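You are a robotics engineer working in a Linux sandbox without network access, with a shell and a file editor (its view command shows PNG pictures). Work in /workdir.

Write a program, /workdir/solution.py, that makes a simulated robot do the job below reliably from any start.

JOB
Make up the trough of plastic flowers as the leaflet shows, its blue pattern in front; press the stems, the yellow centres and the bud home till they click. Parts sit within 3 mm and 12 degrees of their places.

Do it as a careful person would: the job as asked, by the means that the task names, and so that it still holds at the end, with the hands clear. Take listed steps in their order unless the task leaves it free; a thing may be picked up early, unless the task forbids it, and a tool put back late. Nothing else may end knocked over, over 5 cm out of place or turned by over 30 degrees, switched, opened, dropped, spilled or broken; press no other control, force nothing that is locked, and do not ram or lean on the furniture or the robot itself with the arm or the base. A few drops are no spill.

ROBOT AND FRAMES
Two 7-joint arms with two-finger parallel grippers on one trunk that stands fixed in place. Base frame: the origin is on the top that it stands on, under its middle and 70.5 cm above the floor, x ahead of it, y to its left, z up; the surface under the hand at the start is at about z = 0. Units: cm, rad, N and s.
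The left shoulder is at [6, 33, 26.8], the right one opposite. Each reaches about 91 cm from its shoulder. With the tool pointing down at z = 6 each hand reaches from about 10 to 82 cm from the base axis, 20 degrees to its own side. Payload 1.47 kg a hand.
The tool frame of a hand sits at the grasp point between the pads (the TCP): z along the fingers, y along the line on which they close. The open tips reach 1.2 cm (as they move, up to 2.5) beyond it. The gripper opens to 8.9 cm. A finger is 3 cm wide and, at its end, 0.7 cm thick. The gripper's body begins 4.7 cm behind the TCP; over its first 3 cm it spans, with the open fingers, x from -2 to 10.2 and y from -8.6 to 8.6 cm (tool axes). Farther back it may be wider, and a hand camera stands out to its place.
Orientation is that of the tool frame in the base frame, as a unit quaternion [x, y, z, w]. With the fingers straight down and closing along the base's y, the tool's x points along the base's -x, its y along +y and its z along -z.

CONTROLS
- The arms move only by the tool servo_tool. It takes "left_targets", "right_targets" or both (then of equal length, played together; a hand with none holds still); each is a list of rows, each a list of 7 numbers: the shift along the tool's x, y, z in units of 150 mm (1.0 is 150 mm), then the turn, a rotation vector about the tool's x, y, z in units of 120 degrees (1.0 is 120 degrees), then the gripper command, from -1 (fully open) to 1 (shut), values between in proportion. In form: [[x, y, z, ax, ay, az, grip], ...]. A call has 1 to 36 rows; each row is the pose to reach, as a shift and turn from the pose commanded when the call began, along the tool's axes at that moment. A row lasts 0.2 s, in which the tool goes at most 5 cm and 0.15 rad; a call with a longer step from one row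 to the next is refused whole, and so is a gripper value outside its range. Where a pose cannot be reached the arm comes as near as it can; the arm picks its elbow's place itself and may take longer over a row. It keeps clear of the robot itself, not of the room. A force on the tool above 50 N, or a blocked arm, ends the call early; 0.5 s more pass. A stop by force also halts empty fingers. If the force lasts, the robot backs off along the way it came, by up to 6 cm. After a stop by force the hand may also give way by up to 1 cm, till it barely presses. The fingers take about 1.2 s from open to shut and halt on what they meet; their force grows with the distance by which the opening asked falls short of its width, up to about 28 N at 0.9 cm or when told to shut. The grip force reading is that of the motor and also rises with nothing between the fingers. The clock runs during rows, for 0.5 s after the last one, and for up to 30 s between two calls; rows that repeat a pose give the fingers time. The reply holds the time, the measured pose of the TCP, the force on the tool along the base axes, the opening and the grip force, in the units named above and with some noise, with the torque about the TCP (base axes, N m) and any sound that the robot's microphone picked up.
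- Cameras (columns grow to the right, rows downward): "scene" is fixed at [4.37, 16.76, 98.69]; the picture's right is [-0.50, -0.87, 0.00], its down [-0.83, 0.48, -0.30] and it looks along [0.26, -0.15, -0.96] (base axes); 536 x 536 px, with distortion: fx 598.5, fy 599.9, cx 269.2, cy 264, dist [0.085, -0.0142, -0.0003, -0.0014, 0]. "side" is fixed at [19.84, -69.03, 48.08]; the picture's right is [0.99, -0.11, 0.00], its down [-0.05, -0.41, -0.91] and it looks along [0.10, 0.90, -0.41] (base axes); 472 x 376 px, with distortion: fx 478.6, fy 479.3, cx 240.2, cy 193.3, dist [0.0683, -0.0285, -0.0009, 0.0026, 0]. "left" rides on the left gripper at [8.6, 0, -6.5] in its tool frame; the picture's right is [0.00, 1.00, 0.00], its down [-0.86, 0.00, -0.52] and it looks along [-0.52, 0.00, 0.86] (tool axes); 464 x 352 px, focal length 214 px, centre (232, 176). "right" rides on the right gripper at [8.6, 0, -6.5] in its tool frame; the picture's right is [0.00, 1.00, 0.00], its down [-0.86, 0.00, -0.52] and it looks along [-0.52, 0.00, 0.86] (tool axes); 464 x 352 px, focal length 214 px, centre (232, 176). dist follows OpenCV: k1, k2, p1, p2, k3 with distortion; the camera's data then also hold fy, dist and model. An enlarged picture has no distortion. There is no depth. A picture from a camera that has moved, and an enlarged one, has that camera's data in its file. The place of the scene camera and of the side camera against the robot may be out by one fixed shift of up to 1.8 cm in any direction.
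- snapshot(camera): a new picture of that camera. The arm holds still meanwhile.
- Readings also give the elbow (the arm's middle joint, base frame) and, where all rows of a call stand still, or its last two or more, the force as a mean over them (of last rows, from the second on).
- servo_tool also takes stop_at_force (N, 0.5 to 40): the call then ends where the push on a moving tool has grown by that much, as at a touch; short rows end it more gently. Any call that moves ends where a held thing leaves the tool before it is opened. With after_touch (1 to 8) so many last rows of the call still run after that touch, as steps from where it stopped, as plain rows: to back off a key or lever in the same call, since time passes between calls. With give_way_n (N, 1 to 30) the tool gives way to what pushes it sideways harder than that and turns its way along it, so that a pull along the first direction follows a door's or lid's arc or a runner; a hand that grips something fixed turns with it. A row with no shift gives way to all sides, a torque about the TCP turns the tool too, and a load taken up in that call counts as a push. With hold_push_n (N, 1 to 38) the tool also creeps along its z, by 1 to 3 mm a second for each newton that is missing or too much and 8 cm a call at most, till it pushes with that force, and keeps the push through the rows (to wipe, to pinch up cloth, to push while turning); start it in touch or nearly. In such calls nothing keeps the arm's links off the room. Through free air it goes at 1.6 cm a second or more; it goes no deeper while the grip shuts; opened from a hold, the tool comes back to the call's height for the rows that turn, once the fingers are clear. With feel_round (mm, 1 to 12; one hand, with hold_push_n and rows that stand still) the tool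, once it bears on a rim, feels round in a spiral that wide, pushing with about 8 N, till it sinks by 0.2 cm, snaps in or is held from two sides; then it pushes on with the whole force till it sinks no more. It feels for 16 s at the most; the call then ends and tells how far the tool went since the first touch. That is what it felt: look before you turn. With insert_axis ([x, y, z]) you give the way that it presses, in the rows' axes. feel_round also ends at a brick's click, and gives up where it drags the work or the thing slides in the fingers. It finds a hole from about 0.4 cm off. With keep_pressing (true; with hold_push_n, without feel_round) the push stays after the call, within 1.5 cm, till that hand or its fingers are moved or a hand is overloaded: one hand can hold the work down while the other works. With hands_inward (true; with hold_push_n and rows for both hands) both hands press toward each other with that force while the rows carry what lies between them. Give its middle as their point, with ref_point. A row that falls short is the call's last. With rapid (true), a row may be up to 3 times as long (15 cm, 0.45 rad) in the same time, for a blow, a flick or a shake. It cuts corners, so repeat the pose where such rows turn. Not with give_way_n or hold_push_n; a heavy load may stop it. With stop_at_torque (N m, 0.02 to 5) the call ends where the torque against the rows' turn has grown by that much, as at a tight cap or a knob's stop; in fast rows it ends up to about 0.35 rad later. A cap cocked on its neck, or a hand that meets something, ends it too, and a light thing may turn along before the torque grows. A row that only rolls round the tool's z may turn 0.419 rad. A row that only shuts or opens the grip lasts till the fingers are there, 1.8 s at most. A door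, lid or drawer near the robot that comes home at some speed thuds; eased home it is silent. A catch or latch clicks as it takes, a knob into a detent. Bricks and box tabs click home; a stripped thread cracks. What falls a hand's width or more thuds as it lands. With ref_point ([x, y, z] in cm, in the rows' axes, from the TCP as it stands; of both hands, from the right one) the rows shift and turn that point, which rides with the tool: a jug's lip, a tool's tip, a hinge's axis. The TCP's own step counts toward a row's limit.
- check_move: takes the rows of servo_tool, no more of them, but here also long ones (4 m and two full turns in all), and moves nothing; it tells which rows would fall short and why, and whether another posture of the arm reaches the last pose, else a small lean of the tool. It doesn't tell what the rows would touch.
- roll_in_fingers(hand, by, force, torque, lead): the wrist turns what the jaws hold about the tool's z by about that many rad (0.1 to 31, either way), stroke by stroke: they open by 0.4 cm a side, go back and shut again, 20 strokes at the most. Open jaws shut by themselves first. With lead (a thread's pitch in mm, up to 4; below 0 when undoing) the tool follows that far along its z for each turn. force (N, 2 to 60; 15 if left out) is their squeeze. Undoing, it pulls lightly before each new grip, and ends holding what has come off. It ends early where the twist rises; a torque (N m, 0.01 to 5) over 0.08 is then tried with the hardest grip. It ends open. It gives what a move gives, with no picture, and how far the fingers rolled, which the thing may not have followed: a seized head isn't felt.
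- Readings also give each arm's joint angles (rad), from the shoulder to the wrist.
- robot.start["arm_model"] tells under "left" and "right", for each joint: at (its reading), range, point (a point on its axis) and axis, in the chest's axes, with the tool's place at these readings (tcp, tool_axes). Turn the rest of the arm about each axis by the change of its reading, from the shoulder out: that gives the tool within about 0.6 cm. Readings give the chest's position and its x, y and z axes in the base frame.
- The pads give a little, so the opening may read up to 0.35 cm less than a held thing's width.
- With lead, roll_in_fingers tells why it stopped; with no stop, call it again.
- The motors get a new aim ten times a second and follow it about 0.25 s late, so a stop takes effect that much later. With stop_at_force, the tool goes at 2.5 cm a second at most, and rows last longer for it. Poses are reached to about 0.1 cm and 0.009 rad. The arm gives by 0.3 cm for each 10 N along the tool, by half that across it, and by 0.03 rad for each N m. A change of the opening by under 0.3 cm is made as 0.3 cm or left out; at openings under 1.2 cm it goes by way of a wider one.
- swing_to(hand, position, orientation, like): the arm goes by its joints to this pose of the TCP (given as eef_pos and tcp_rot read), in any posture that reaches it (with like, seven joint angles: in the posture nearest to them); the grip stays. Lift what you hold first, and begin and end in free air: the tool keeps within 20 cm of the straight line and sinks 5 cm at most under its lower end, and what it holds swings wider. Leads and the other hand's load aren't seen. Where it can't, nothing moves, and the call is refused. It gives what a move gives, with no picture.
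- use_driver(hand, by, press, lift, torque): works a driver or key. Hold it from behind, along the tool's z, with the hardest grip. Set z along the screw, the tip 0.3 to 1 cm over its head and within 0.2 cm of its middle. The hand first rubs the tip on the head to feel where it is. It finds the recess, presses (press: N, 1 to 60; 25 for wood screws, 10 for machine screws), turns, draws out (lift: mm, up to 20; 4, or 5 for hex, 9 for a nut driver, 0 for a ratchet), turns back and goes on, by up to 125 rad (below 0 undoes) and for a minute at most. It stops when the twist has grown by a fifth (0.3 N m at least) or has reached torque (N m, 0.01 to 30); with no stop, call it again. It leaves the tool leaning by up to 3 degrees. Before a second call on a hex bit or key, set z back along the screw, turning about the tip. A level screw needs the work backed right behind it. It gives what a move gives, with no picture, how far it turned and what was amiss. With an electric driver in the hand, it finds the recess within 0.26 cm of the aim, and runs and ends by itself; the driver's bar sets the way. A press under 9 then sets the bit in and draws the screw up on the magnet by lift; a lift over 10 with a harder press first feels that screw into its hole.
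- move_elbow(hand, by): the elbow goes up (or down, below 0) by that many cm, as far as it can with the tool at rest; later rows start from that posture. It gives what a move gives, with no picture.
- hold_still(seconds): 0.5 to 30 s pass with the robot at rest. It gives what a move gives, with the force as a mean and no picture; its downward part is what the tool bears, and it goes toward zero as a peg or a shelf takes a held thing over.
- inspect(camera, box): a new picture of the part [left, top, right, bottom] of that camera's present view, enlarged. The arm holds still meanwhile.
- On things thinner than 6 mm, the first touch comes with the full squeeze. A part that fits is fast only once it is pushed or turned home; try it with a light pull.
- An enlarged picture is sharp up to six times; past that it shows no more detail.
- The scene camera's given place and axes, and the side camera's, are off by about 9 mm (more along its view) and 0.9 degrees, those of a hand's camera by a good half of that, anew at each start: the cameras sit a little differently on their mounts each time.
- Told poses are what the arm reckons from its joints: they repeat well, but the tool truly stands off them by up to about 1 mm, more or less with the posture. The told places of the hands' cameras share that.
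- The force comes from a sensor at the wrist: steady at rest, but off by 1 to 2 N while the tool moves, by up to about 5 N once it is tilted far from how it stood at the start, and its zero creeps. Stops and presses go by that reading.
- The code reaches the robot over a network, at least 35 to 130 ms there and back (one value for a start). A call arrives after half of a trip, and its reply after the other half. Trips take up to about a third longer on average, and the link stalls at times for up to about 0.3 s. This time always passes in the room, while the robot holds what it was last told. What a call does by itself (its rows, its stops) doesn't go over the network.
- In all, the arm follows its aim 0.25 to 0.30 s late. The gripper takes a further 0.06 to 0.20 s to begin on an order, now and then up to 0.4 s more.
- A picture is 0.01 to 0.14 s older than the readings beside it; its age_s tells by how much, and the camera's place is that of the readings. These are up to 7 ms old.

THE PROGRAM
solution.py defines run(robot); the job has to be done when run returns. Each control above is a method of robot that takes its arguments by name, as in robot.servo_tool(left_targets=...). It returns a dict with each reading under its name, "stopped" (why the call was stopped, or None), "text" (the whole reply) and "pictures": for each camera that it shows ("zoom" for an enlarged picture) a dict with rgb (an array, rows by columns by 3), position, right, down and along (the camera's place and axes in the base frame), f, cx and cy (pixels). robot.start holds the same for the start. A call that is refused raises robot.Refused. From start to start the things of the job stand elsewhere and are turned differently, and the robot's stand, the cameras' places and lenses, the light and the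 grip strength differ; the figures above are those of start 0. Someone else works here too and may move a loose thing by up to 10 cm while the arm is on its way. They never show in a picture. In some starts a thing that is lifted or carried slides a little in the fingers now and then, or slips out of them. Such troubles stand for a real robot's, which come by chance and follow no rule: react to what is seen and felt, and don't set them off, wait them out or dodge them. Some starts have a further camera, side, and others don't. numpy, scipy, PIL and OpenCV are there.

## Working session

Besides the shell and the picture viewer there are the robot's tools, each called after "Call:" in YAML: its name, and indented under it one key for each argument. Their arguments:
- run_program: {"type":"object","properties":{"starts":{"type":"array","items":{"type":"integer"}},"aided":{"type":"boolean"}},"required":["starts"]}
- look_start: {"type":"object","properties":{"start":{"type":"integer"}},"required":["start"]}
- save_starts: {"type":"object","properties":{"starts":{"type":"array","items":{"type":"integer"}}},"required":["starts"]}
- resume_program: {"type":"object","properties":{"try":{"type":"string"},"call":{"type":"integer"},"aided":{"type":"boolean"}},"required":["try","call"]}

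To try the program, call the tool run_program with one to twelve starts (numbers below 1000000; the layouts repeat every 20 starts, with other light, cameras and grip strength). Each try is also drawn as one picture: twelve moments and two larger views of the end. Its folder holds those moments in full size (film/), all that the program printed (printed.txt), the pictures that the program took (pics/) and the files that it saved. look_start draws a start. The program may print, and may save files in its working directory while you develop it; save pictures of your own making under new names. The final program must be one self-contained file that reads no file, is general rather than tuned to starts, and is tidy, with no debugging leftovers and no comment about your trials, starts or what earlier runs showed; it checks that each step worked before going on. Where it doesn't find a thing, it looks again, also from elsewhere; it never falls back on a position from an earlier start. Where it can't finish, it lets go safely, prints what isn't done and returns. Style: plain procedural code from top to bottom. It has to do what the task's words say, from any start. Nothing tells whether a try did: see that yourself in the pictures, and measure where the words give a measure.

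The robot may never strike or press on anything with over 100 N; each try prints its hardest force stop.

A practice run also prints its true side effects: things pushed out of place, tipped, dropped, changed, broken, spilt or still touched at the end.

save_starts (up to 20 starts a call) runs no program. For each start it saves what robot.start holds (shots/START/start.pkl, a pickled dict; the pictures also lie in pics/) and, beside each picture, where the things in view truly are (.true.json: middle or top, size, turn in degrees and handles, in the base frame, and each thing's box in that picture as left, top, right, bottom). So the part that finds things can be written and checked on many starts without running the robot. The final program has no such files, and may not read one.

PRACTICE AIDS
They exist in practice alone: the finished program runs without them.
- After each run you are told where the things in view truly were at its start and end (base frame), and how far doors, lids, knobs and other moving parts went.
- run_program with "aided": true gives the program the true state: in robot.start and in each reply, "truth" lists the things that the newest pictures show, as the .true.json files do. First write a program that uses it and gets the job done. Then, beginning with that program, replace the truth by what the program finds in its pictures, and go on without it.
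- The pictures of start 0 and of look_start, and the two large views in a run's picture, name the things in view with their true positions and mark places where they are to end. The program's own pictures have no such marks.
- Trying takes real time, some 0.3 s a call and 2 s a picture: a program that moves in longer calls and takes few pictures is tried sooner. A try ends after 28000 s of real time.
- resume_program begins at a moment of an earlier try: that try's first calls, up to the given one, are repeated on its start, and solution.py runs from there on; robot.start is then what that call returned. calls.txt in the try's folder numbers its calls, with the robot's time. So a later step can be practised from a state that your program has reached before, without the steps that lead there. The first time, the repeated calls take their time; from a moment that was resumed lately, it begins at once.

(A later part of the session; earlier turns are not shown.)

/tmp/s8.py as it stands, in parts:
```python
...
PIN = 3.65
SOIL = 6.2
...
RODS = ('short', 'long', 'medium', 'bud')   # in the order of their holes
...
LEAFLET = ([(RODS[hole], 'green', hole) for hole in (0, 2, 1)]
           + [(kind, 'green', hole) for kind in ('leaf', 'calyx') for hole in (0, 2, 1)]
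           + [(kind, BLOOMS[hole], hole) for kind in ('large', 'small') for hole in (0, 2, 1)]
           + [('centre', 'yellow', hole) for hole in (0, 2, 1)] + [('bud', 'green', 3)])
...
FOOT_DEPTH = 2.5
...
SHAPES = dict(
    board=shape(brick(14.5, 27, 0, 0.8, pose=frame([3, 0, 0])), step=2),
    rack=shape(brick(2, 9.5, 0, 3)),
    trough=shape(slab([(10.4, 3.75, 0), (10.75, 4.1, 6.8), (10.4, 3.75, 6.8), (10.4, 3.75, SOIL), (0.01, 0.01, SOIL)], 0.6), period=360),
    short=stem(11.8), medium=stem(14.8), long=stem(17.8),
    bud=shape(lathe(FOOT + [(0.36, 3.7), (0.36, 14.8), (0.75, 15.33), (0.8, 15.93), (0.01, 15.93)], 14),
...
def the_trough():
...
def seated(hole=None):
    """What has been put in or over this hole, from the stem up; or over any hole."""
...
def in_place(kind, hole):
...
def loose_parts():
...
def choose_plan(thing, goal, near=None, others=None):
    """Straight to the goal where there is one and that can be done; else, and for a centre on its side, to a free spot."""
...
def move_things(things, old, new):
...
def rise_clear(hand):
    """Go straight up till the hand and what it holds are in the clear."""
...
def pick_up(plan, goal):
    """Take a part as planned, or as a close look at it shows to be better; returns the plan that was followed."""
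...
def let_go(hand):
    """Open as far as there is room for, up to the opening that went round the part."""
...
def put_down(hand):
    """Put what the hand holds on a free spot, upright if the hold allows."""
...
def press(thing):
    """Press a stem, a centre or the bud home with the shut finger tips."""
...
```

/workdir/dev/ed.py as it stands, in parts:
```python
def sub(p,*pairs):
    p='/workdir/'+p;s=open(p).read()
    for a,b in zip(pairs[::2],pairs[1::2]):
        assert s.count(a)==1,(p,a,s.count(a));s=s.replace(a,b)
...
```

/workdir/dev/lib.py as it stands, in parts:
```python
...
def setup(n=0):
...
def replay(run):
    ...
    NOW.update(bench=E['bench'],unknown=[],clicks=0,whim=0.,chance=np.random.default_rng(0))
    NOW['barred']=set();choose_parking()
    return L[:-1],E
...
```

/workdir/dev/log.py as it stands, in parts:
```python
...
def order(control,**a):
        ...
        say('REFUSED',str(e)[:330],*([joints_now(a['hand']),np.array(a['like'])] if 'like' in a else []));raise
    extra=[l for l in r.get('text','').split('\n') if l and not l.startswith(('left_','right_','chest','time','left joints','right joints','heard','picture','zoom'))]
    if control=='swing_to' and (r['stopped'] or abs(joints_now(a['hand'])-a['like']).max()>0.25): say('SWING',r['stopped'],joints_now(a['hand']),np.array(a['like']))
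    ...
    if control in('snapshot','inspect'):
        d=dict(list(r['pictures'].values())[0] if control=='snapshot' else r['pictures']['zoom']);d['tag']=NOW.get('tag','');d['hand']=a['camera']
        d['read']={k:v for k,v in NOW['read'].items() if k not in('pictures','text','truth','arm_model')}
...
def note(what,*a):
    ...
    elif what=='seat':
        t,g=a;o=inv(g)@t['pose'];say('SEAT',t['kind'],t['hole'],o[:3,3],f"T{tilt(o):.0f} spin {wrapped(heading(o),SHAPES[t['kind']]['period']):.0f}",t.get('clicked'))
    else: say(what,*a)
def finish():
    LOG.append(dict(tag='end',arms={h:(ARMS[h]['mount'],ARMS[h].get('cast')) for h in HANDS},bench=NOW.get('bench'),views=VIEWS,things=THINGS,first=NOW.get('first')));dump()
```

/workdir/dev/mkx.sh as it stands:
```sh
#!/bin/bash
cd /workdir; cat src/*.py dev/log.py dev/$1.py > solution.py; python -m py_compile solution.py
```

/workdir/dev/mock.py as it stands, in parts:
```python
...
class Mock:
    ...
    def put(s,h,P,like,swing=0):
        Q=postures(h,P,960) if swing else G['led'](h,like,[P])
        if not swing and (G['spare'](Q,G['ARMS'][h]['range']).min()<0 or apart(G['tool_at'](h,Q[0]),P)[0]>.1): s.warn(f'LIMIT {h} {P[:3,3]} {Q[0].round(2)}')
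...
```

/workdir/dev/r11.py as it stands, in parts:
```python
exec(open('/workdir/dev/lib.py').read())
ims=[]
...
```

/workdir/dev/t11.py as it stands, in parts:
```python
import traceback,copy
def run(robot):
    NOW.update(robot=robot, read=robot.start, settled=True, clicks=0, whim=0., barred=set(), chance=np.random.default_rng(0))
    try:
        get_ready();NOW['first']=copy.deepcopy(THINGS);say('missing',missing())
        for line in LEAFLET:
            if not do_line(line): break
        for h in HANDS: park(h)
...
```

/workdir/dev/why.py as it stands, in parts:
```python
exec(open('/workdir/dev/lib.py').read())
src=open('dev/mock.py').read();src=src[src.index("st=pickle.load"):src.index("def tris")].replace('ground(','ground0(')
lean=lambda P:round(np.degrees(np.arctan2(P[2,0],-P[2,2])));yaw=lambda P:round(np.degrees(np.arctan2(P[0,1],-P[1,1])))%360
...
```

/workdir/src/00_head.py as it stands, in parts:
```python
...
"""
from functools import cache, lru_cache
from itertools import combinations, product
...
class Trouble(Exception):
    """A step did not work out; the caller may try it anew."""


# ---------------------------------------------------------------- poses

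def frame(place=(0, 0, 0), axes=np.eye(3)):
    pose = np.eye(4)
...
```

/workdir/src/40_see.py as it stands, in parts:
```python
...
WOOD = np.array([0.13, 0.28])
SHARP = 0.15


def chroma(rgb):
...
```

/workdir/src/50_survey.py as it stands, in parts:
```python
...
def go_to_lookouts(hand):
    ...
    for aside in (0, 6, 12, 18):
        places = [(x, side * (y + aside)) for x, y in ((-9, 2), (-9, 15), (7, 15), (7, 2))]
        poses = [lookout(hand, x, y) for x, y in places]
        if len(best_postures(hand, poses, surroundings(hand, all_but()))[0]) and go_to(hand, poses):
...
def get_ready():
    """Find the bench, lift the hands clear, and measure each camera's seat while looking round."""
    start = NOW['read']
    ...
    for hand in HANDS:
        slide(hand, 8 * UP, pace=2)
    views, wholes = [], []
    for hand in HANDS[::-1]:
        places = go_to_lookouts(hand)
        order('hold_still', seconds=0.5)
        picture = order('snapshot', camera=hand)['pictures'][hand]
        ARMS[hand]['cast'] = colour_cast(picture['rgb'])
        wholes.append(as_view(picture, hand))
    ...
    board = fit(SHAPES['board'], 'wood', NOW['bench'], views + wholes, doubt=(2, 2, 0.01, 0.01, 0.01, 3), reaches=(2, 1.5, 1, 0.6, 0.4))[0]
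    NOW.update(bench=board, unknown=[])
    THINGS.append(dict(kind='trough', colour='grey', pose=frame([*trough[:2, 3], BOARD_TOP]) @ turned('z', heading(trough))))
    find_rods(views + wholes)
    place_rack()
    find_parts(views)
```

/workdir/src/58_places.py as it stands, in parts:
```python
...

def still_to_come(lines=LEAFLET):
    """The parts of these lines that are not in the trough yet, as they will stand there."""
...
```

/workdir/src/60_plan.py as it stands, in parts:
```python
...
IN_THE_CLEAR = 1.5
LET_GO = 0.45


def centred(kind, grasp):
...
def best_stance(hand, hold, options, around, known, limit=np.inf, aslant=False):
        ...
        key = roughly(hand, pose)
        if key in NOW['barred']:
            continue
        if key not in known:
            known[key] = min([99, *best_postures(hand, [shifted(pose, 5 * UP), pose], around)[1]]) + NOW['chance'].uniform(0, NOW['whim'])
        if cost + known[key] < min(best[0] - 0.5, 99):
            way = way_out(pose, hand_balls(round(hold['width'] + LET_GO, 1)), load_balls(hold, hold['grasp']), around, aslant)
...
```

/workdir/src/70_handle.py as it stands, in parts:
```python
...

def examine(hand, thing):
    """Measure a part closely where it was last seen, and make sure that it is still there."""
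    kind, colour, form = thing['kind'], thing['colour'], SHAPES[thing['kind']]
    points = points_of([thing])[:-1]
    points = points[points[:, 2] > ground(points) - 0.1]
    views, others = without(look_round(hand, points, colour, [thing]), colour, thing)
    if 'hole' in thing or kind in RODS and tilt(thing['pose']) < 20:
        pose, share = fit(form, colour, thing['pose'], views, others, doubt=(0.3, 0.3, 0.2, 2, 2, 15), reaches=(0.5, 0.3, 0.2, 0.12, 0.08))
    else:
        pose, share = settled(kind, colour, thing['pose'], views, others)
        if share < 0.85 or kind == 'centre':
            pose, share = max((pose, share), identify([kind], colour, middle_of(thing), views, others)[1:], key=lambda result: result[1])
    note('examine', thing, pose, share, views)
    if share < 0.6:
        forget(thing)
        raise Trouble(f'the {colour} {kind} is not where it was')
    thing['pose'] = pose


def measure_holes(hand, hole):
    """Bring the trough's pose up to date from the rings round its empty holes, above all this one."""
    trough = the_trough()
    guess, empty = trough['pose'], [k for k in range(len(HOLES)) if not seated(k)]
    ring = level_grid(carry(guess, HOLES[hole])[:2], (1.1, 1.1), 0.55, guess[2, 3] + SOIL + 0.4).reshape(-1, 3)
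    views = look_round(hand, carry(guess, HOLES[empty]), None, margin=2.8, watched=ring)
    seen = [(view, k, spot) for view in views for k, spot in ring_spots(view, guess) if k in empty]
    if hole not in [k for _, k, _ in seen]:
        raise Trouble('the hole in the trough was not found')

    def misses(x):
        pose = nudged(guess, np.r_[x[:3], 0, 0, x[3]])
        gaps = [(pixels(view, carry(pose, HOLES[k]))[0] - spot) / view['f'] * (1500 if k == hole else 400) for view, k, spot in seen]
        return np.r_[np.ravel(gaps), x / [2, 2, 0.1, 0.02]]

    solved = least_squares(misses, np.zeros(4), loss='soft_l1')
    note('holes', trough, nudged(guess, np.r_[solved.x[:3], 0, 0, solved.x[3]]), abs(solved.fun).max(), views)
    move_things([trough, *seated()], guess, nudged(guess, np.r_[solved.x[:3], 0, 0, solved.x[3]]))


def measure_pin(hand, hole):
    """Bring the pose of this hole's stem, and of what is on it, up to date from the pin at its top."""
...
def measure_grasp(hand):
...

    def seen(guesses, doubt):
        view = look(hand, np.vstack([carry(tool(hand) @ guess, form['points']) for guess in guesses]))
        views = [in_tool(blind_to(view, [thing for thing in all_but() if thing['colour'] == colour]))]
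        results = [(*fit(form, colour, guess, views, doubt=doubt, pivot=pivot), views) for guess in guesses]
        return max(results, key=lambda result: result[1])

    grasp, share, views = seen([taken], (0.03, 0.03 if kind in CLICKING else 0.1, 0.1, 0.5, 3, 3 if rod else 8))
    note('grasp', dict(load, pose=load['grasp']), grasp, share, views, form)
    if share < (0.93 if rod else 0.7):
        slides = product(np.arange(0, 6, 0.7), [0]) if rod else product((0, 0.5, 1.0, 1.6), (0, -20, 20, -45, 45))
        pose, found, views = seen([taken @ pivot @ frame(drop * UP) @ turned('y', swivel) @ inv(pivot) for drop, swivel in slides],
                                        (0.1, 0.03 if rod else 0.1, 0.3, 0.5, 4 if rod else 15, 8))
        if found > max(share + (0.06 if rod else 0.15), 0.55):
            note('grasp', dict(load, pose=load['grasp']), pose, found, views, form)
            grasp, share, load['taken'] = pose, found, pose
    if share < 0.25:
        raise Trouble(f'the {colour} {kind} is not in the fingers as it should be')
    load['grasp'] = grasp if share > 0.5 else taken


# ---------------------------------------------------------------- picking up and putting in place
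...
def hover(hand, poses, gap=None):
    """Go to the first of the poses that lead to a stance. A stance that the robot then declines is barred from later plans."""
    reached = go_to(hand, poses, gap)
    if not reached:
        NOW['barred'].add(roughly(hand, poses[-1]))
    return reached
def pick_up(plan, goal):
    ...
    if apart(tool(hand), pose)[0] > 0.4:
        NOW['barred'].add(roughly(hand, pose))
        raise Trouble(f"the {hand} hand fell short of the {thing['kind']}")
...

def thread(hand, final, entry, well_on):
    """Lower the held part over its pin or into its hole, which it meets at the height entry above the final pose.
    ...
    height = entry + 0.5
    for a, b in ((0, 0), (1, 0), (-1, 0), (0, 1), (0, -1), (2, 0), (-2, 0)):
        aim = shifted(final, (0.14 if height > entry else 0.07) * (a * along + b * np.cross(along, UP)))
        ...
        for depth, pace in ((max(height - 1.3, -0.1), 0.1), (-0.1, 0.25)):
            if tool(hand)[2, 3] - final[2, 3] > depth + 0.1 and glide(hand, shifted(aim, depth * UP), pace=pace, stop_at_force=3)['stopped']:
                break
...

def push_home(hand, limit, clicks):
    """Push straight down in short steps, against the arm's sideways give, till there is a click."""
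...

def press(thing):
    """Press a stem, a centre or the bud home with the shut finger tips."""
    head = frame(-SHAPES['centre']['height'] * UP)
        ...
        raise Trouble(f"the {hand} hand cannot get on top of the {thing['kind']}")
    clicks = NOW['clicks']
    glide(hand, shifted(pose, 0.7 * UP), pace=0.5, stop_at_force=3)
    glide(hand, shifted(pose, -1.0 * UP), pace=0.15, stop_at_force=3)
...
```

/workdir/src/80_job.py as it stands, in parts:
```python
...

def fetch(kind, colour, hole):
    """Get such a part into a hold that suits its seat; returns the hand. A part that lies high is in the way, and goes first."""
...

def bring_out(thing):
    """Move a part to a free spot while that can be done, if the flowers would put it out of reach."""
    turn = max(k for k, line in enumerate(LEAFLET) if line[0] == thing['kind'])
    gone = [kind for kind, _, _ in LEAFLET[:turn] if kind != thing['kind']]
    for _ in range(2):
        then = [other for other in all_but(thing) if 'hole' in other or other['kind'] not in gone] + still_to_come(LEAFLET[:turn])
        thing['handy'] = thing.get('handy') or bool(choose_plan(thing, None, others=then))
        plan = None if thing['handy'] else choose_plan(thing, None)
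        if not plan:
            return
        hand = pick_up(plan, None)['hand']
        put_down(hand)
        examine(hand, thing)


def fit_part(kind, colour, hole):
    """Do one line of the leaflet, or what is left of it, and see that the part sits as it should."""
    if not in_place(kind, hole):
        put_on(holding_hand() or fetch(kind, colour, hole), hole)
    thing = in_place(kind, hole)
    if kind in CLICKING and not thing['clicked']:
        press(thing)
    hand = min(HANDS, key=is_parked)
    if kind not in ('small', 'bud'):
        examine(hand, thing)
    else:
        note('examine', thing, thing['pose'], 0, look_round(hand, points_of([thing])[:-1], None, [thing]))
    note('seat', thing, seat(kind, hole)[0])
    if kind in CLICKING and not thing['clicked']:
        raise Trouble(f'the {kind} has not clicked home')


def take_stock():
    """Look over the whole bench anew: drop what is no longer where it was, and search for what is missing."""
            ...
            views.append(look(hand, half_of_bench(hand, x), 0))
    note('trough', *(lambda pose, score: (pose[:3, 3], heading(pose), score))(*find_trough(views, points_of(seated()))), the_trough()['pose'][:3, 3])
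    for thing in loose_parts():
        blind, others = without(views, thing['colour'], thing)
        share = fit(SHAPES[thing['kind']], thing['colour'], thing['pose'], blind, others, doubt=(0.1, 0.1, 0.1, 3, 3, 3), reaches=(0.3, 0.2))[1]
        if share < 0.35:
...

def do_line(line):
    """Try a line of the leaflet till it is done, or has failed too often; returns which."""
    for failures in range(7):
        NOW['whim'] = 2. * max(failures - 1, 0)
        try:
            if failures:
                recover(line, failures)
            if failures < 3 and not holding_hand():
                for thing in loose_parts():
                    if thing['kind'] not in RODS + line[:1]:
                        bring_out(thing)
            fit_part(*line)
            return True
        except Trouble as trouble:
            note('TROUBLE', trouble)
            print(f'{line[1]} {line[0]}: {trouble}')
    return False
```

View /workdir/start0/pics/000_scene.png

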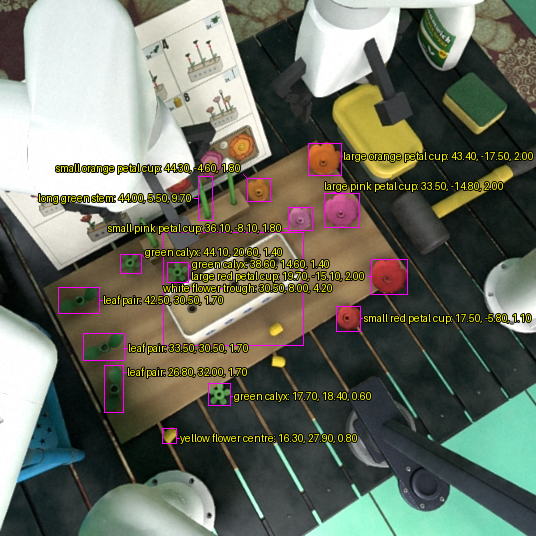

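```bash
cd /workdir && cp -r src src_bak_$(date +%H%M) && python - <<'EOF'
exec(open('dev/ed.py').read())
# ---- close looks
cut('src/70_handle.py','def examine(hand, thing):','def measure_holes','''def examine(hand, thing):
    """Measure a loose part closely where it was last seen, and make sure that it is still there."""
    kind, colour, form = thing['kind'], thing['colour'], SHAPES[thing['kind']]
    points = points_of([thing])[:-1]
    points = points[points[:, 2] > ground(points) - 0.1]
    views = look_round(hand, points, colour, [thing])
    blind, others = without(views, colour, thing)
    if kind in RODS and tilt(thing['pose']) < 20:
        pose, share = fit(form, colour, thing['pose'], blind, others, doubt=(0.3, 0.3, 0.2, 2, 2, 15), reaches=(0.5, 0.3, 0.2, 0.12, 0.08))
    elif points[:, 2].min() > BOARD_TOP + SOIL + 1:
        pose, share = fit(form, colour, thing['pose'], views, others, doubt=(0.2, 0.2, 0.2, 5, 5, 15), reaches=NEAR, any_edge=True)
    else:
        pose, share = settled(kind, colour, thing['pose'], blind, others)
        if share < 0.85 or kind == 'centre':
            pose, share = max((pose, share), identify([kind], colour, middle_of(thing), blind, others)[1:], key=lambda result: result[1])
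    note('examine', thing, pose, share, blind)
    if share < 0.6:
        forget(thing)
        raise Trouble(f'the {colour} {kind} is not where it was')
    thing['pose'] = pose


def sits_well(hand, thing):
    """Look at a part that has been put in its place, and tell whether it is well within the leaflet's limits."""
    kind, colour, hole = thing['kind'], thing['colour'], thing['hole']
    goal, entry = seat(kind, hole)
    points = points_of([thing])[:-1]
    views, others = look_round(hand, points[points[:, 2] > BOARD_TOP + SOIL], colour, [thing]), points_of(all_but(thing))
    pose, share = on_stem(kind, colour, hole, views, others, [0], [0])
    if share < 0.8:
        other, found = on_stem(kind, colour, hole, views, others, np.arange(0, entry + 0.6, 0.5), range(0, SHAPES[kind]['period'], 15))
        pose, share = (other, found) if found > share + 0.08 else (pose, share)
    note('examine', thing, pose, share, views)
    if share < 0.5:
        forget(thing)
        raise Trouble(f'the {colour} {kind} is not in its place')
    thing['pose'], off = pose, inv(goal) @ pose
    note('seat', thing, goal)
    return abs(off[2, 3]) < 0.3 + 0.2 * (kind in CLICKING) and tilt(off) < 10 and abs(wrapped(heading(off), SHAPES[kind]['period'])) < 9


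''')
sub('src/70_handle.py','''    if hole not in [k for _, k, _ in seen]:
        raise Trouble('the hole in the trough was not found')
''','''    if hole not in [k for _, k, _ in seen]:
        note('noring', hole)
        if hole == RODS.index('bud'):
            return measure_pin(hand, 2, with_trough=True)
        raise Trouble('the hole in the trough was not found')
''') if 0 else None
cut('src/70_handle.py','    def seen(guesses, doubt):','\n\n# ------','''    def seen(guesses, doubt):
        view = look(hand, np.vstack([carry(tool(hand) @ guess, form['points']) for guess in guesses]))
        views = [in_tool(blind_to(view, [thing for thing in all_but() if thing['colour'] == colour]))]
        manner = {} if rod else dict(reaches=NEAR, stretch=0.02, any_edge=True)
        return max(((*fit(form, colour, guess, views, doubt=doubt, pivot=pivot, **manner), views) for guess in guesses), key=lambda result: result[1])

    sideways = 0.03 if kind in CLICKING else 0.1
    grasp, share, views = seen([taken], (0.03, sideways, 0.1, 0.5, 3, 3) if rod else (0.01, sideways, 0.1, 0.5, 0.3, 8))
    note('grasp', dict(load, pose=load['grasp']), grasp, share, views, form)
    if share < (0.93 if rod else 0.85):
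        slides = product(np.arange(0, 6, 0.7), [0]) if rod else product(np.arange(0, 1.7, 0.4), (0, -15, 15, -30, 30, -50, 50))
        pose, found, views = seen([taken @ pivot @ frame(drop * UP) @ turned('y', swivel) @ inv(pivot) for drop, swivel in slides],
                                  (0.1, sideways, 0.3, 0.5, 4 if rod else 10, 8))
        note('grasp', dict(load, pose=load['grasp']), pose, found, views, form)
        if found > max(share + 0.07, 0.55 if rod else 0.75):
            grasp, share, load['taken'] = pose, found, pose
    if share < (0.25 if rod else 0.5):
        raise Trouble(f'the {colour} {kind} is not in the fingers as it should be')
    load['grasp'] = grasp if share > (0.5 if rod else 0.7) else taken
''')
sub('src/40_see.py','SHARP = 0.15\n','SHARP = 0.15\nNEAR = (0.35, 0.3, 0.2, 0.12, 0.08)   # how far a fit searches, round by round, from a good guess\n')
# ---- shunned stances
sub('src/60_plan.py','''        if key in NOW['barred']:
            continue
''','',"around)[1]]) + NOW['chance'].uniform(0, NOW['whim'])","around)[1]])\n            known[key] += NOW['shunned'][key] + NOW['chance'].uniform(0, NOW['whim'])")
sub('src/00_head.py','from functools import','from collections import Counter\nfrom functools import')
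sub('src/70_handle.py',"is barred from later plans","is left out of later plans","NOW['barred'].add(roughly(hand, poses[-1]))","NOW['shunned'][roughly(hand, poses[-1])] += 99",
"            forget(thing)\n            raise Trouble(f\"the fingers met","            NOW['shunned'][roughly(hand, pose)] += 8\n            raise Trouble(f\"the fingers met",
"NOW['barred'].add(roughly(hand, pose))","NOW['shunned'][roughly(hand, pose)] += 99",
"def thread(hand, final, entry, well_on):","def thread(hand, final, entry, well_on, push):",
"(0, 1), (0, -1), (2, 0), (-2, 0)):","(0, 1), (0, -1), (1, 1), (-1, -1), (1, -1), (-1, 1), (2, 0), (-2, 0)):",
"pace=pace, stop_at_force=3)['stopped']:","pace=pace, stop_at_force=push)['stopped']:")
cut('src/70_handle.py','def push_home','def press','''def push_home(hand):
    """Push straight down in short steps, against the arm's sideways give, till there is a click; returns whether there was."""
    start, before, clicks = tool(hand), force(hand)[2], NOW['clicks']
    for steps in range(16):
        if NOW['clicks'] > clicks or force(hand)[2] - before > HARDEST_PUSH or start[2, 3] - tool(hand)[2, 3] > 1.0:
            break
        slide(hand, (start - tool(hand))[:3, 3] * [0.8, 0.8, 0] - 0.28 * UP)
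    note('push', hand, start, before, steps, NOW['clicks'] > clicks)
    for _ in range(3):
        if force(hand)[2] - before > 4:
            slide(hand, (start - tool(hand))[:3, 3] * [1, 1, 0] + 0.055 * (force(hand)[2] - before) * UP)
    return NOW['clicks'] > clicks


''')
sub('src/60_plan.py','LET_GO = 0.45\n','LET_GO = 0.45\nHARDEST_PUSH = 37\n')
cut('src/70_handle.py',"    clicks = NOW['clicks']\n    glide(hand, shifted(pose, 0.7",None,'''    for rise, pace in ((0.9, 0.5), (-1.0, 0.15)):
        if glide(hand, shifted(pose, rise * UP), pace=pace, stop_at_force=3)['stopped']:
            break
    touch = tool(hand)[2, 3] - pose[2, 3]
    note('touch', round(touch, 2), force(hand))
    if abs(touch) < 0.6:
        thing['presses'] += 1
        thing['home'] = push_home(hand) or thing['presses'] > 2
    slide(hand, 4 * UP, pace=1.0)
    if not thing['home']:
        raise Trouble(f"the {thing['kind']} has not clicked home")
    thing['pose'] = seat(thing['kind'], thing['hole'])[0]
''')
sub('src/70_handle.py','''"""Press a stem, a centre or the bud home with the shut finger tips."""''','''"""Press a stem, a centre or the bud with the shut finger tips till it clicks, or has thrice not given way any further."""''')
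sub('src/58_places.py','def still_to_come','''def on_stem(kind, colour, hole, views, others, rises, spins):
    """Fit a part over this hole, starting from these heights above its seat and these turns; returns the best pose and its share."""
    goal = seat(kind, hole)[0]
    return max((fit(SHAPES[kind], colour, frame(rise * UP) @ goal @ turned('z', spin), views, others, doubt=(0.12, 0.12, 0.2, 2, 2, 15),
                    reaches=NEAR, any_edge=True) for rise, spin in product(rises, spins)), key=lambda result: result[1])


def still_to_come''')
EOF
sed -n '/^def go_to_lookouts/,$p' src/50_survey.py | head -5
```

```text
def go_to_lookouts(hand):
    """Bring the hand to the first of four lookouts over its half of the bench, and list them."""
    park(HANDS[hand == 'left'])
    side = 1 if hand == 'left' else -1
    for aside in (0, 6, 12, 18):
```

```bash
cd /workdir && python - <<'EOF'
exec(open('dev/ed.py').read())
cut('src/80_job.py',"    clicks = NOW['clicks']\n    thread(",'def fetch','''    clicks = NOW['clicks']
    thread(hand, final, entry - raised, entry - raised - (PIN + 0.9 if kind == 'leaf' else 1.0), 7 if kind in CLICKING else 3)
    let_go(hand)
    load.update(hole=hole, pose=goal, presses=0, home=NOW['clicks'] > clicks)
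    rise_clear(hand)


''')
cut('src/80_job.py','def bring_out','def take_stock','''def bring_out(thing):
    """Move a part to a free spot while that can be done: a centre, to stand it up; any part that the flowers would put out of reach."""
    turn = max(k for k, line in enumerate(LEAFLET) if line[0] == thing['kind'])
    gone = [kind for kind, _, _ in LEAFLET[:turn] if kind != thing['kind']]
    while not thing.get('handy') and thing.setdefault('moves', 0) < 4:
        then = [other for other in all_but(thing) if 'hole' in other or other['kind'] not in gone] + still_to_come(LEAFLET[:turn])
        thing['handy'] = (thing['kind'] != 'centre' or tilt(thing['pose']) < 30) and bool(choose_plan(thing, None, others=then))
        plan = None if thing['handy'] else choose_plan(thing, None)
        if not plan:
            return
        thing['moves'] += 1
        hand = pick_up(plan, None)['hand']
        put_down(hand)
        examine(hand, thing)


def fit_part(kind, colour, hole):
    """Do one line of the leaflet, or what is left of it. A part that sits badly counts as loose again, if a hand can get it."""
    if not in_place(kind, hole):
        put_on(holding_hand() or fetch(kind, colour, hole), hole)
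    thing = in_place(kind, hole)
    if not sits_well(min(HANDS, key=is_parked), thing):
        if choose_plan(thing, None):
            del thing['hole']
            raise Trouble(f'the {colour} {kind} does not sit as it should')
        print(f'The {colour} {kind} of hole {hole + 1} may not sit as it should, and no hand can get at it.')
    if kind in CLICKING and not thing['home']:
        press(thing)


''')
cut('src/80_job.py',"    note('trough',","    for thing in loose_parts():\n        blind",'''    trough = the_trough()
    pose, score = find_trough(views, points_of(seated()))
    pose = min((pose, pose @ turned('z', 180)), key=lambda twin: apart(twin, trough['pose'])[1])
    note('trough', pose[:3, 3], heading(pose), score, trough['pose'][:3, 3])
    if score > 13 and np.dot(apart(pose, trough['pose']), [1, 0.15]) > 0.9:
        move_things([trough, *seated()], trough['pose'], pose)
''')
sub('src/80_job.py',"        share = fit(SHAPES[thing['kind']], thing['colour'], thing['pose'], blind, others, doubt=(0.1, 0.1, 0.1, 3, 3, 3), reaches=(0.3, 0.2))[1]",
"        share = fit(SHAPES[thing['kind']], thing['colour'], thing['pose'], blind, others, doubt=(0.1, 0.1, 0.1, 3, 3, 3), reaches=(0.3, 0.2))[1]")
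sub('src/50_survey.py',"""        places = [(x, side * (y + aside)) for x, y in ((-9, 2), (-9, 15), (7, 15), (7, 2))]
""","""        dx, dy = NOW['chance'].uniform(-1, 1, 2) * min(NOW['whim'], 4)
        places = [(x + dx, side * (y + aside) + dy) for x, y in ((-9, 2), (-9, 15), (7, 15), (7, 2))]
""",'''    """Find the bench, lift the hands clear, and measure each camera's seat while looking round."""''','''    """Find the bench in the first pictures and lift the hands clear of it."""''',
"""        slide(hand, 8 * UP, pace=2)
    views, wholes = [], []
""","""        slide(hand, 8 * UP, pace=2)


def survey():
    \"\"\"Look the bench over with each hand, measuring its camera's seat on the way, and find the trough and the parts.\"\"\"
    views, wholes = [], []
""","""    NOW.update(bench=board, unknown=[])
    THINGS.append(dict(kind='trough', colour='grey', pose=frame([*trough[:2, 3], BOARD_TOP]) @ turned('z', heading(trough))))
    find_rods(views + wholes)
    place_rack()
""","""    NOW['bench'] = board
    THINGS[:] = [dict(kind='trough', colour='grey', pose=frame([*trough[:2, 3], BOARD_TOP]) @ turned('z', heading(trough)))]
    find_rods(views + wholes)
    place_rack()
    NOW['unknown'] = []
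""")
cut('src/80_job.py','def do_line',None,'''def do_line(line):
    """Try a line of the leaflet till it is done, or has failed too often; returns which."""
    for failures in range(7):
        NOW['whim'] = 2. * max(failures - 1, 0)
        try:
            if failures:
                recover(line, failures)
            if failures < 3 and not holding_hand() and not in_place(line[0], line[2]):
                for thing in loose_parts():
                    if thing['kind'] not in RODS + line[:1]:
                        bring_out(thing)
            fit_part(*line)
            return True
        except Trouble as trouble:
            note('TROUBLE', trouble)
            print(f'{line[1]} {line[0]}: {trouble}')
    return False


def find_everything():
    """Survey the bench, anew and from other places if that fails."""
    for failures in range(4):
        NOW['whim'] = 2. * failures
        try:
            survey()
            break
        except Trouble as trouble:
            note('TROUBLE', trouble)
            print(f'survey: {trouble}')
    else:
        raise Trouble('the things on the bench were not found')
    note('missing', missing())
    if missing():
        NOW['whim'] = 4.
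        with suppress(Trouble):
            take_stock()


def leave_off():
    """Set down whatever is still held, on a free spot or else straight below, and take the hands away."""
    for hand in HANDS:
        with suppress(Trouble):
            rise_clear(hand)
            if ARMS[hand]['load'] is not None:
                put_down(hand)
        if ARMS[hand]['load'] is not None:
            for _ in range(5):
                if slide(hand, -10 * UP, pace=0.4, stop_at_force=3)['stopped']:
                    break
            let_go(hand)
            slide(hand, 10 * UP, pace=1.0, stop_at_force=8)
    for hand in HANDS:
        with suppress(Trouble):
            park(hand)


def run(robot):
    for state in (NOW, ARMS, THINGS):
        state.clear()
    NOW.update(robot=robot, read=robot.start, settled=True, clicks=0, whim=0., shunned=Counter(), chance=np.random.default_rng(0))
    done = []
    try:
        get_ready()
        find_everything()
        for k, line in enumerate(LEAFLET):
            if all(below in done for below in LEAFLET[:k] if below[2] == line[2]):
                done += [line] * do_line(line)
                if holding_hand():
                    leave_off()
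        leave_off()
    except Trouble as trouble:
        print(f'Stopped: {trouble}.')
    for kind, colour, hole in LEAFLET:
        if (kind, colour, hole) not in done:
            print(f'Not done: the {colour} {kind} of hole {hole + 1}.')
''')
sub('src/00_head.py','from functools import','from contextlib import suppress\nfrom functools import')
sub('dev/mock.py',"G['led'](h,like,[P])","G['led'](h,like,[P])[0]")
sub('dev/lib.py',"NOW['barred']=set()","NOW['shunned']=Counter()")
sub('dev/log.py',"t.get('clicked'))","t.get('home'))",
"    extra=[l for l in r.get('text','')","    if 'left_eef_pos' in r: CALLS.append((control,a,{k:v for k,v in r.items() if k not in('pictures','truth','arm_model')}))\n    extra=[l for l in r.get('text','')",
"LOG=[];","LOG=[];CALLS=[];","first=NOW.get('first'))","calls=CALLS)")
open('dev/t11.py','w').write('''import traceback
_run=run
def run(robot):
    try: _run(robot);say('END swings',NOW.get('swings'))
    except Exception: say(traceback.format_exc()[-900:]);print(traceback.format_exc()[-300:])
    finally: finish()
''')
EOF
grep -n "barred" src/* dev/*.py; sed -i 's/barred=set()/shunned=Counter()/' dev/*.py; bash dev/mkx.sh t11; export OMP_NUM_THREADS=1 OPENBLAS_NUM_THREADS=1; (timeout 560 python dev/mock.py 2 > /tmp/m2.txt 2>&1 &) ; timeout 560 python dev/mock.py 0 > /tmp/m0.txt 2>&1; cat /tmp/m0.txt /tmp/m2.txt
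```

```text
dev/t16.py:5:    NOW.update(robot=robot, read=robot.start, settled=True, clicks=0, whim=0., barred=set(), chance=np.random.default_rng(0))
dev/why.py:7:    NOW.update(unknown=[],whim=0,barred=set(),chance=np.random.default_rng(0));NOW['read']=dict(NOW['read'])
   MOCK mount left [ 0.49 -0.25  0.04] [ 0.01 -0.67 -0.06]
   MOCK mount right [ 0.32 -0.44 -0.03] [-0.09  0.12  0.3 ]
   MOCK 119 LIMIT left [22.39 12.62 10.  ] [ 1.29 -0.69 -0.35  3.04 -0.7   0.71 -0.17]
The green bud of hole 4 may not sit as it should, and no hand can get at it.
green bud: the bud has not clicked home
The green bud of hole 4 may not sit as it should, and no hand can get at it.
green bud: the bud has not clicked home
The green bud of hole 4 may not sit as it should, and no hand can get at it.
green bud: the bud has not clicked home
The green bud of hole 4 may not sit as it should, and no hand can get at it.
green bud: the bud has not clicked home
The green bud of hole 4 may not sit as it should, and no hand can get at it.
green bud: the bud has not clicked home
The green bud of hole 4 may not sit as it should, and no hand can get at it.
green bud: the bud has not clicked home
The green bud of hole 4 may not sit as it should, and no hand can get at it.
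green bud: the bud has not clicked home
Not done: the green bud of hole 4.
   MOCK not home bud green [4.02 2.44 3.84] -1
MOCK start 0: 1 bad, robot time 2212, pics 269, calls 1325, cpu 481, trough [30.5  8.   0.8] -90
```

```bash
cd /workdir && grep -n "bud" /tmp/mock0/notes.txt | head -20 | cut -c1-200; tail -30 /tmp/mock0/notes.txt | cut -c1-200; sleep 20; cat /tmp/m2.txt; tail -5 /tmp/mock2/notes.txt | cut -c1-200
```

```text
200:1674 examine-bud s0.65 [43.99  0.49 10.08] d [-0.04 -0.03  0.03] r [-0.  0.  0.] T0
201:1680 GRIP bud green right c2 lean 0 yaw 15 w1.96 gap 1.9580352679529713 F20.0 [0. 0. 0.] off [-0.01  0.    0.01] seat
202:1683 grasp-bud s0.84 [ 0.01 -0.   18.21] d [-0. -0.  0.] r [ 0. -0. -0.] gap 1.9580352679529713
203:1683 grasp-bud s0.84 [-0.   -0.   18.27] d [-0.02 -0.    0.06] r [ 0.  0. -2.] gap 1.9580352679529713
205:1698 grasp-bud s0.80 [ 0.01  0.   18.22] d [-0.01  0.    0.01] r [-0. -0.  0.] gap 1.9580352679529713
206:1698 grasp-bud s0.80 [ 0.01  0.01 18.19] d [-0.    0.01 -0.02] r [-0. -0. -0.] gap 1.9580352679529713
208:1720 examine-bud s0.84 [32.99  3.95 15.82] d [0.05 0.   2.05] r [ 0. -1. -1.] T1
209:1720 SEAT bud 3 [-0.01  0.14  2.05] T1 spin -1 False
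211:1737 TROUBLE the bud has not clicked home
212:1742 examine-bud s0.84 [33.    3.94 15.86] d [ 0.01 -0.01  0.04] r [-0.  0. -1.] T0
213:1742 SEAT bud 3 [0.   0.12 2.09] T0 spin -2 False
215:1749 TROUBLE the bud has not clicked home
218:1812 examine-bud s0.85 [32.92  4.   15.74] d [-0.08  0.06 -0.12] r [0. 1. 3.] T0
219:1812 SEAT bud 3 [-0.11 -0.06  1.97] T0 spin 1 False
221:1821 TROUBLE the bud has not clicked home
224:1909 examine-bud s0.85 [32.98  3.99 15.62] d [ 0.06 -0.01 -0.12] r [-0. -0. -2.] T0
225:1909 SEAT bud 3 [-0.09  0.05  1.85] T0 spin -1 False
227:1924 TROUBLE the bud has not clicked home
230:2008 examine-bud s0.80 [32.95  3.97 15.66] d [-0.03 -0.02  0.04] r [-0.  0.  4.] T0
231:2008 SEAT bud 3 [-0.07  0.    1.89] T0 spin 3 False
1807 found [] []
1812 examine-bud s0.85 [32.92  4.   15.74] d [-0.08  0.06 -0.12] r [0. 1. 3.] T0
1812 SEAT bud 3 [-0.11 -0.06  1.97] T0 spin 1 False
1820 touch -1.0 [0. 0. 0.]
1821 TROUBLE the bud has not clicked home
1902 trough [30.54  8.04  0.8 ] -90.00000000000001 21.54916763305664 [30.54  7.95  0.8 ]
1902 found [] []
1909 examine-bud s0.85 [32.98  3.99 15.62] d [ 0.06 -0.01 -0.12] r [-0. -0. -2.] T0
1909 SEAT bud 3 [-0.09  0.05  1.85] T0 spin -1 False
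1923 touch -1.01 [0. 0. 0.]
1924 TROUBLE the bud has not clicked home
2001 trough [30.54  8.04  0.8 ] -90.00000000000001 20.504240036010742 [30.54  7.95  0.8 ]
2001 found [] []
2008 examine-bud s0.80 [32.95  3.97 15.66] d [-0.03 -0.02  0.04] r [-0.  0.  4.] T0
2008 SEAT bud 3 [-0.07  0.    1.89] T0 spin 3 False
2018 touch -1.0 [0. 0. 0.]
2019 TROUBLE the bud has not clicked home
2086 trough [30.54  8.04  0.8 ] -90.00000000000001 20.225313186645508 [30.54  7.95  0.8 ]
2086 found [] []
2091 examine-bud s0.85 [32.93  3.98 15.69] d [-0.02  0.01  0.03] r [ 0.  0. -3.] T0
2091 SEAT bud 3 [-0.08 -0.04  1.92] T0 spin 0 False
2107 touch -1.0 [0. 0. 0.]
2108 TROUBLE the bud has not clicked home
2177 trough [30.54  8.04  0.8 ] -90.00000000000001 21.055429458618164 [30.54  7.95  0.8 ]
2177 found [] []
2184 examine-bud s0.80 [32.96  3.98 15.65] d [ 0.02  0.   -0.04] r [-0. -0.  0.] T0
2184 SEAT bud 3 [-0.07  0.02  1.88] T0 spin 1 False
2197 touch -1.0 [0. 0. 0.]
2199 TROUBLE the bud has not clicked home
2212 END swings 57
   MOCK mount left [-0.28 -0.11 -0.06] [-0.16  0.28 -0.09]
   MOCK mount right [ 0.15 -0.12  0.28] [-0.03  0.16 -0.17]
   MOCK 155 LIMIT left [17.91 10.46 21.71] [-0.39  0.68  1.71  2.14 -0.35  1.91 -2.62]
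   MOCK 155 LIMIT left [17.68 10.94 25.  ] [-0.44  0.67  1.8   2.1  -0.31  1.99 -2.62]
   MOCK 155 LIMIT left [17.35 11.67 28.27] [-0.49  0.67  1.89  2.05 -0.28  2.07 -2.62]
   MOCK 646 LIMIT left [43.85 33.16 15.75] [ 1.8   0.27 -1.77  2.28  0.11  1.12  0.29]
   MOCK 646 LIMIT left [44.42 33.93 17.12] [ 1.91  0.36 -1.9   2.32  0.15  1.08  0.27]
   MOCK 647 LIMIT left [44.98 34.5  18.81] [ 1.99  0.45 -2.    2.35  0.2   1.03  0.24]
   MOCK 647 LIMIT left [45.48 34.86 20.75] [ 2.07  0.53 -2.09  2.38  0.25  0.99  0.22]
   MOCK 651 LIMIT left [46.   35.05 23.43] [ 2.25  0.55 -2.27  2.42  0.22  0.92  0.26]
   MOCK 679 LIMIT left [35.61 37.22 13.14] [ 1.67  0.36 -1.55  2.38 -0.11  1.28 -0.15]
   MOCK 679 LIMIT left [35.71 34.04 12.4 ] [ 1.49  0.36 -1.32  2.3  -0.06  1.36 -0.17]
   MOCK 709 DROP leaf 3.3 
   MOCK 808 LIMIT left [48.94 11.94 22.67] [ 1.42 -0.26 -1.    2.29 -0.02  0.73  2.01]
   MOCK 808 LIMIT left [48.55 11.07 25.93] [ 1.35 -0.37 -0.88  2.32 -0.16  0.69  2.15]
The green bud of hole 4 may not sit as it should, and no hand can get at it.
green bud: the bud has not clicked home
The green bud of hole 4 may not sit as it should, and no hand can get at it.
green bud: the bud has not clicked home
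The green bud of hole 4 may not sit as it should, and no hand can get at it.
green bud: the bud has not clicked home
The green bud of hole 4 may not sit as it should, and no hand can get at it.
green bud: the bud has not clicked home
The green bud of hole 4 may not sit as it should, and no hand can get at it.
green bud: the bud has not clicked home
The green bud of hole 4 may not sit as it should, and no hand can get at it.
green bud: the bud has not clicked home
The green bud of hole 4 may not sit as it should, and no hand can get at it.
green bud: the bud has not clicked home
Not done: the green bud of hole 4.
   MOCK not home bud green [3.89 2.36 3.84] -1
MOCK start 2: 1 bad, robot time 2078, pics 250, calls 1255, cpu 488, trough [30.5 18.   0.8] -90
2042 examine-bud s0.92 [32.91 14.08 15.74] d [0.01 0.   0.06] r [ 0. -0. -5.] T0
2042 SEAT bud 3 [-0.08  0.04  1.96] T0 spin -2 False
2054 touch -1.0 [0. 0. 0.]
2055 TROUBLE the bud has not clicked home
2078 END swings 91
```

```bash
cd /workdir && python - <<'EOF'
exec(open('dev/ed.py').read())
cut('src/70_handle.py',"    if abs(touch) < 0.6:",None,'''    if -0.6 < touch < (FOOT_DEPTH if thing['kind'] in RODS else 0.6):
        thing['presses'] += touch < 0.3
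        thing['home'] = push_home(hand) or thing['presses'] > 2
    slide(hand, 4 * UP, pace=1.0)
    if touch <= -0.6:
        forget(thing)
    if not thing['home']:
        raise Trouble(f"the {thing['kind']} has not clicked home")
    thing['pose'] = seat(thing['kind'], thing['hole'])[0]
''')
sub('src/80_job.py',"    if not sits_well(","    if kind not in RODS and not sits_well(")
sub('src/70_handle.py',"look_round(hand, points[points[:, 2] > BOARD_TOP + SOIL], colour, [thing]), points_of","look_round(hand, points_of([thing])[:-1], colour, [thing]), points_of","    goal, entry = seat(kind, hole)\n    points = points_of([thing])[:-1]\n","    goal, entry = seat(kind, hole)\n")
sub('dev/mock.py',"G['led'](h,like,[P])[0]","G['led'](h,like,G['straight'](s.P[h],P,1.5)+[P])[-1]")
exec(open('dev/lib.py').read());setup(2);print(ARMS['left']['range'].T,ARMS['left']['signs'],ARMS['right']['range'].T,ARMS['right']['signs'])
EOF
head -30 /tmp/mock2/notes.txt | cut -c1-200; grep -n "TROUBLE" /tmp/mock2/notes.txt /tmp/mock0/notes.txt | head; grep -n "^6[3-9][0-9] \|^70[0-9]" /tmp/mock2/notes.txt | cut -c1-200
```

```text
[[-3.054 -2.025 -3.054 -0.052 -3.054 -1.658 -3.054]
 [ 3.054  2.059  3.054  3.159  3.054  3.107  3.054]] [-1.  1. -1.  1. -1.  1. -1.] [[-3.054 -2.025 -3.054 -0.052 -3.054 -1.658 -3.054]
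 [ 3.054  2.059  3.054  3.159  3.054  3.107  3.054]] [1. 1. 1. 1. 1. 1. 1.]
77 missing []
89 examine-centre s1.00 [23.3  10.71  1.67] d [-0.05  0.04 -0.01] r [ 1. -1.  0.] T90
95 GRIP centre yellow left c30 lean -15 yaw 226 w1.61 gap 1.6099993330757996 F20.0 [0. 0. 0.] off [ 0.   -0.01 -0.  ] stage
99 grasp-centre s1.00 [-1.29  0.    2.52] d [0.02 0.   0.06] r [-0.  0. -0.] gap 1.6099993330757996
115 down [38.11 -0.28  0.86] lean 45 yaw 30 [0. 0. 0.]
122 examine-centre s1.04 [38.11 -0.27  1.84] d [-0.    0.01 -0.02] r [-0.  0. 18.] T0
147 examine-centre s1.00 [16.85 12.82  0.81] d [-0.05  0.   -0.02] r [-3. -1. -0.] T90
152 GRIP centre yellow left c32 lean 45 yaw 113 w1.61 gap 1.609999767920569 F20.0 [0. 0. 0.] off [ 0. -0. -0.] stage
154 grasp-centre s1.00 [-0.18 -0.    3.04] d [-0.    0.    0.01] r [ 0. -0. -0.] gap 1.609999767920569
172 down [38.55 33.47  0.86] lean -15 yaw 270 [0. 0. 0.]
179 examine-centre s1.04 [38.55 33.46  1.83] d [-0.   -0.02 -0.02] r [   0.    0. -164.] T0
227 examine-centre s1.00 [15.33 22.8   0.81] d [-0.03  0.01 -0.08] r [ 6. -1. -1.] T90
232 GRIP centre yellow right c33 lean -15 yaw 262 w1.61 gap 1.6099976518916037 F20.0 [0. 0. 0.] off [ 0. -0.  0.] stage
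235 grasp-centre s1.00 [-1.3   0.    2.47] d [-0.  0. -0.] r [ 0. -0.  0.] gap 1.6099976518916037
251 down [22.97  0.73  0.86] lean 45 yaw 150 [0. 0. 0.]
258 examine-centre s1.04 [22.98  0.72  1.83] d [ 0.01 -0.01 -0.02] r [ -0.  -0. -90.] T0
275 examine-short s1.00 [44.   20.52  6.72] d [-0.06  0.02  0.03] r [0. 0. 1.] T0
282 GRIP short green right c3 lean 0 yaw 301 w0.82 gap 0.8403196007448075 F20.0 [0. 0. 0.] off [-0.01  0.    0.01] seat
286 grasp-short s1.00 [0.   0.   7.98] d [ 0.01 -0.   -0.  ] r [ 0.  0. -1.] gap 0.8403196007448075
302 holes-trough s0.95 [30.49 17.97  4.2 ] d [-0.06 -0.07  0.  ] r [ 0.  0. -0.] 
302 grasp-short s1.00 [-0.    0.    7.99] d [-0.01  0.    0.01] r [-0. -0. -0.] gap 0.8403196007448075
311 thread (0, 0) left 0.14 entry 2.50 lean 0 yaw 89 off [-0.  0.] [0.  0.  3.1]
319 examine-short s1.00 [30.49 25.47 10.55] d [-0.01 -0.    0.15] r [0. 0. 7.] T0
319 SEAT short 0 [-0.01 -0.01  0.15] T0 spin 7 False
332 touch -0.01 [0.   0.   3.34]
335 ['heard: snap']
335 push 5 True [ 0.    0.   19.72] [ 0.    0.   -0.14]
373 examine-medium s1.00 [44.01 25.51  8.22] d [-0.03 -0.01  0.02] r [-0.  0.  0.] T0
380 GRIP medium green left c1 lean 0 yaw 210 w0.82 gap 0.8327085439582094 F20.0 [0. 0. 0.] off [0.01 0.   0.  ] seat
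384 grasp-medium s0.87 [ 0.02 -0.   10.95] d [ 0.01  0.01 -0.03] r [-0.  0.  1.] gap 0.8327085439582094
/tmp/mock2/notes.txt:194:1527 TROUBLE the bud has not clicked home
/tmp/mock2/notes.txt:198:1541 TROUBLE the bud has not clicked home
/tmp/mock2/notes.txt:204:1652 TROUBLE the bud has not clicked home
/tmp/mock2/notes.txt:210:1746 TROUBLE the bud has not clicked home
/tmp/mock2/notes.txt:216:1845 TROUBLE the bud has not clicked home
/tmp/mock2/notes.txt:222:1955 TROUBLE the bud has not clicked home
/tmp/mock2/notes.txt:228:2055 TROUBLE the bud has not clicked home
/tmp/mock0/notes.txt:211:1737 TROUBLE the bud has not clicked home
/tmp/mock0/notes.txt:215:1749 TROUBLE the bud has not clicked home
/tmp/mock0/notes.txt:221:1821 TROUBLE the bud has not clicked home
67:631 examine-leaf s0.95 [30.65 10.51  9.45] d [0.   0.03 0.02] r [0. 0. 0.] T0
68:631 SEAT leaf 2 [-0.01  0.02  0.02] T0 spin 0 False
69:665 examine-leaf s1.03 [18.01 39.75  0.91] d [-0.1  -0.08  0.03] r [-3.  1.  0.] T3
70:670 GRIP leaf green left c27 lean -30 yaw 2 w1.58 gap 1.6023821099344417 F20.0 [0. 0. 0.] off [ 0. -0. -0.] seat
71:673 grasp-leaf s1.00 [1.22 0.02 2.83] d [-0.03  0.02 -0.06] r [-1.  0.  1.] gap 1.6023821099344417
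72:690 pin-long s1.00 [30.51 17.87 22.33] d [ 0.02 -0.07  0.04] r [0. 0. 0.] 
73:691 grasp-leaf s1.00 [1.22 0.02 2.83] d [ 0. -0.  0.] r [-0. -0. -0.] gap 1.6023821099344417
74:696 thread (0, 0) left 10.39 entry 10.44 lean -30 yaw 330 off [-0.  0.] [0.   0.   3.64]
75:708 thread (1, 0) left -0.10 entry 10.44 lean -30 yaw 330 off [ 0.01 -0.01] [0. 0. 0.]
```

```bash
cd /workdir && python - <<'EOF'
exec(open('dev/ed.py').read())
sub('dev/log.py',"d['hand']=a['camera']","d['hand']=a['camera'];d['truth']=r.get('truth')",
"    else: say(what,*a)","    elif what=='TROUBLE' and not isinstance(a[0],Trouble): say(what,__import__('traceback').format_exc()[-700:])\n    else: say(what,*a)")
sub('src/00_head.py','''    """A step did not work out; the caller may try it anew."""
''','''    """A step did not work out; the caller may try it anew."""


SETBACKS = (Trouble, ValueError, IndexError, cv2.error)   # the last three come of pictures that show too little
''')
s=open('src/80_job.py').read().replace('except Trouble as','except SETBACKS as').replace('suppress(Trouble)','suppress(*SETBACKS)');open('src/80_job.py','w').write(s)
EOF
bash dev/mkx.sh t11; export OMP_NUM_THREADS=1 OPENBLAS_NUM_THREADS=1; timeout 100 python dev/mock.py 1; tail -5 /tmp/mock1/notes.txt
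```

```text
712 examine-leaf s0.96 [30.48 10.46  9.44] d [-0.03 -0.   -0.  ] r [-0.  0.  0.] T0
712 SEAT leaf 2 [-0.02 -0.02 -0.  ] T0 spin 0 False
747 examine-leaf s1.03 [23.2  41.47  1.71] d [ 0.03 -0.04 -0.02] r [-0. -0.  0.] T0
752 GRIP leaf green left c25 lean -30 yaw 267 w1.58 gap 1.57999921016382 F20.0 [0. 0. 0.] off [-0.01 -0.01 -0.01] seat
755 grasp-leaf s1.00 [ 1.26 -0.    2.91] d [0.01 0.   0.02] r [0. 0. 0.] gap 1.57999921016382
```

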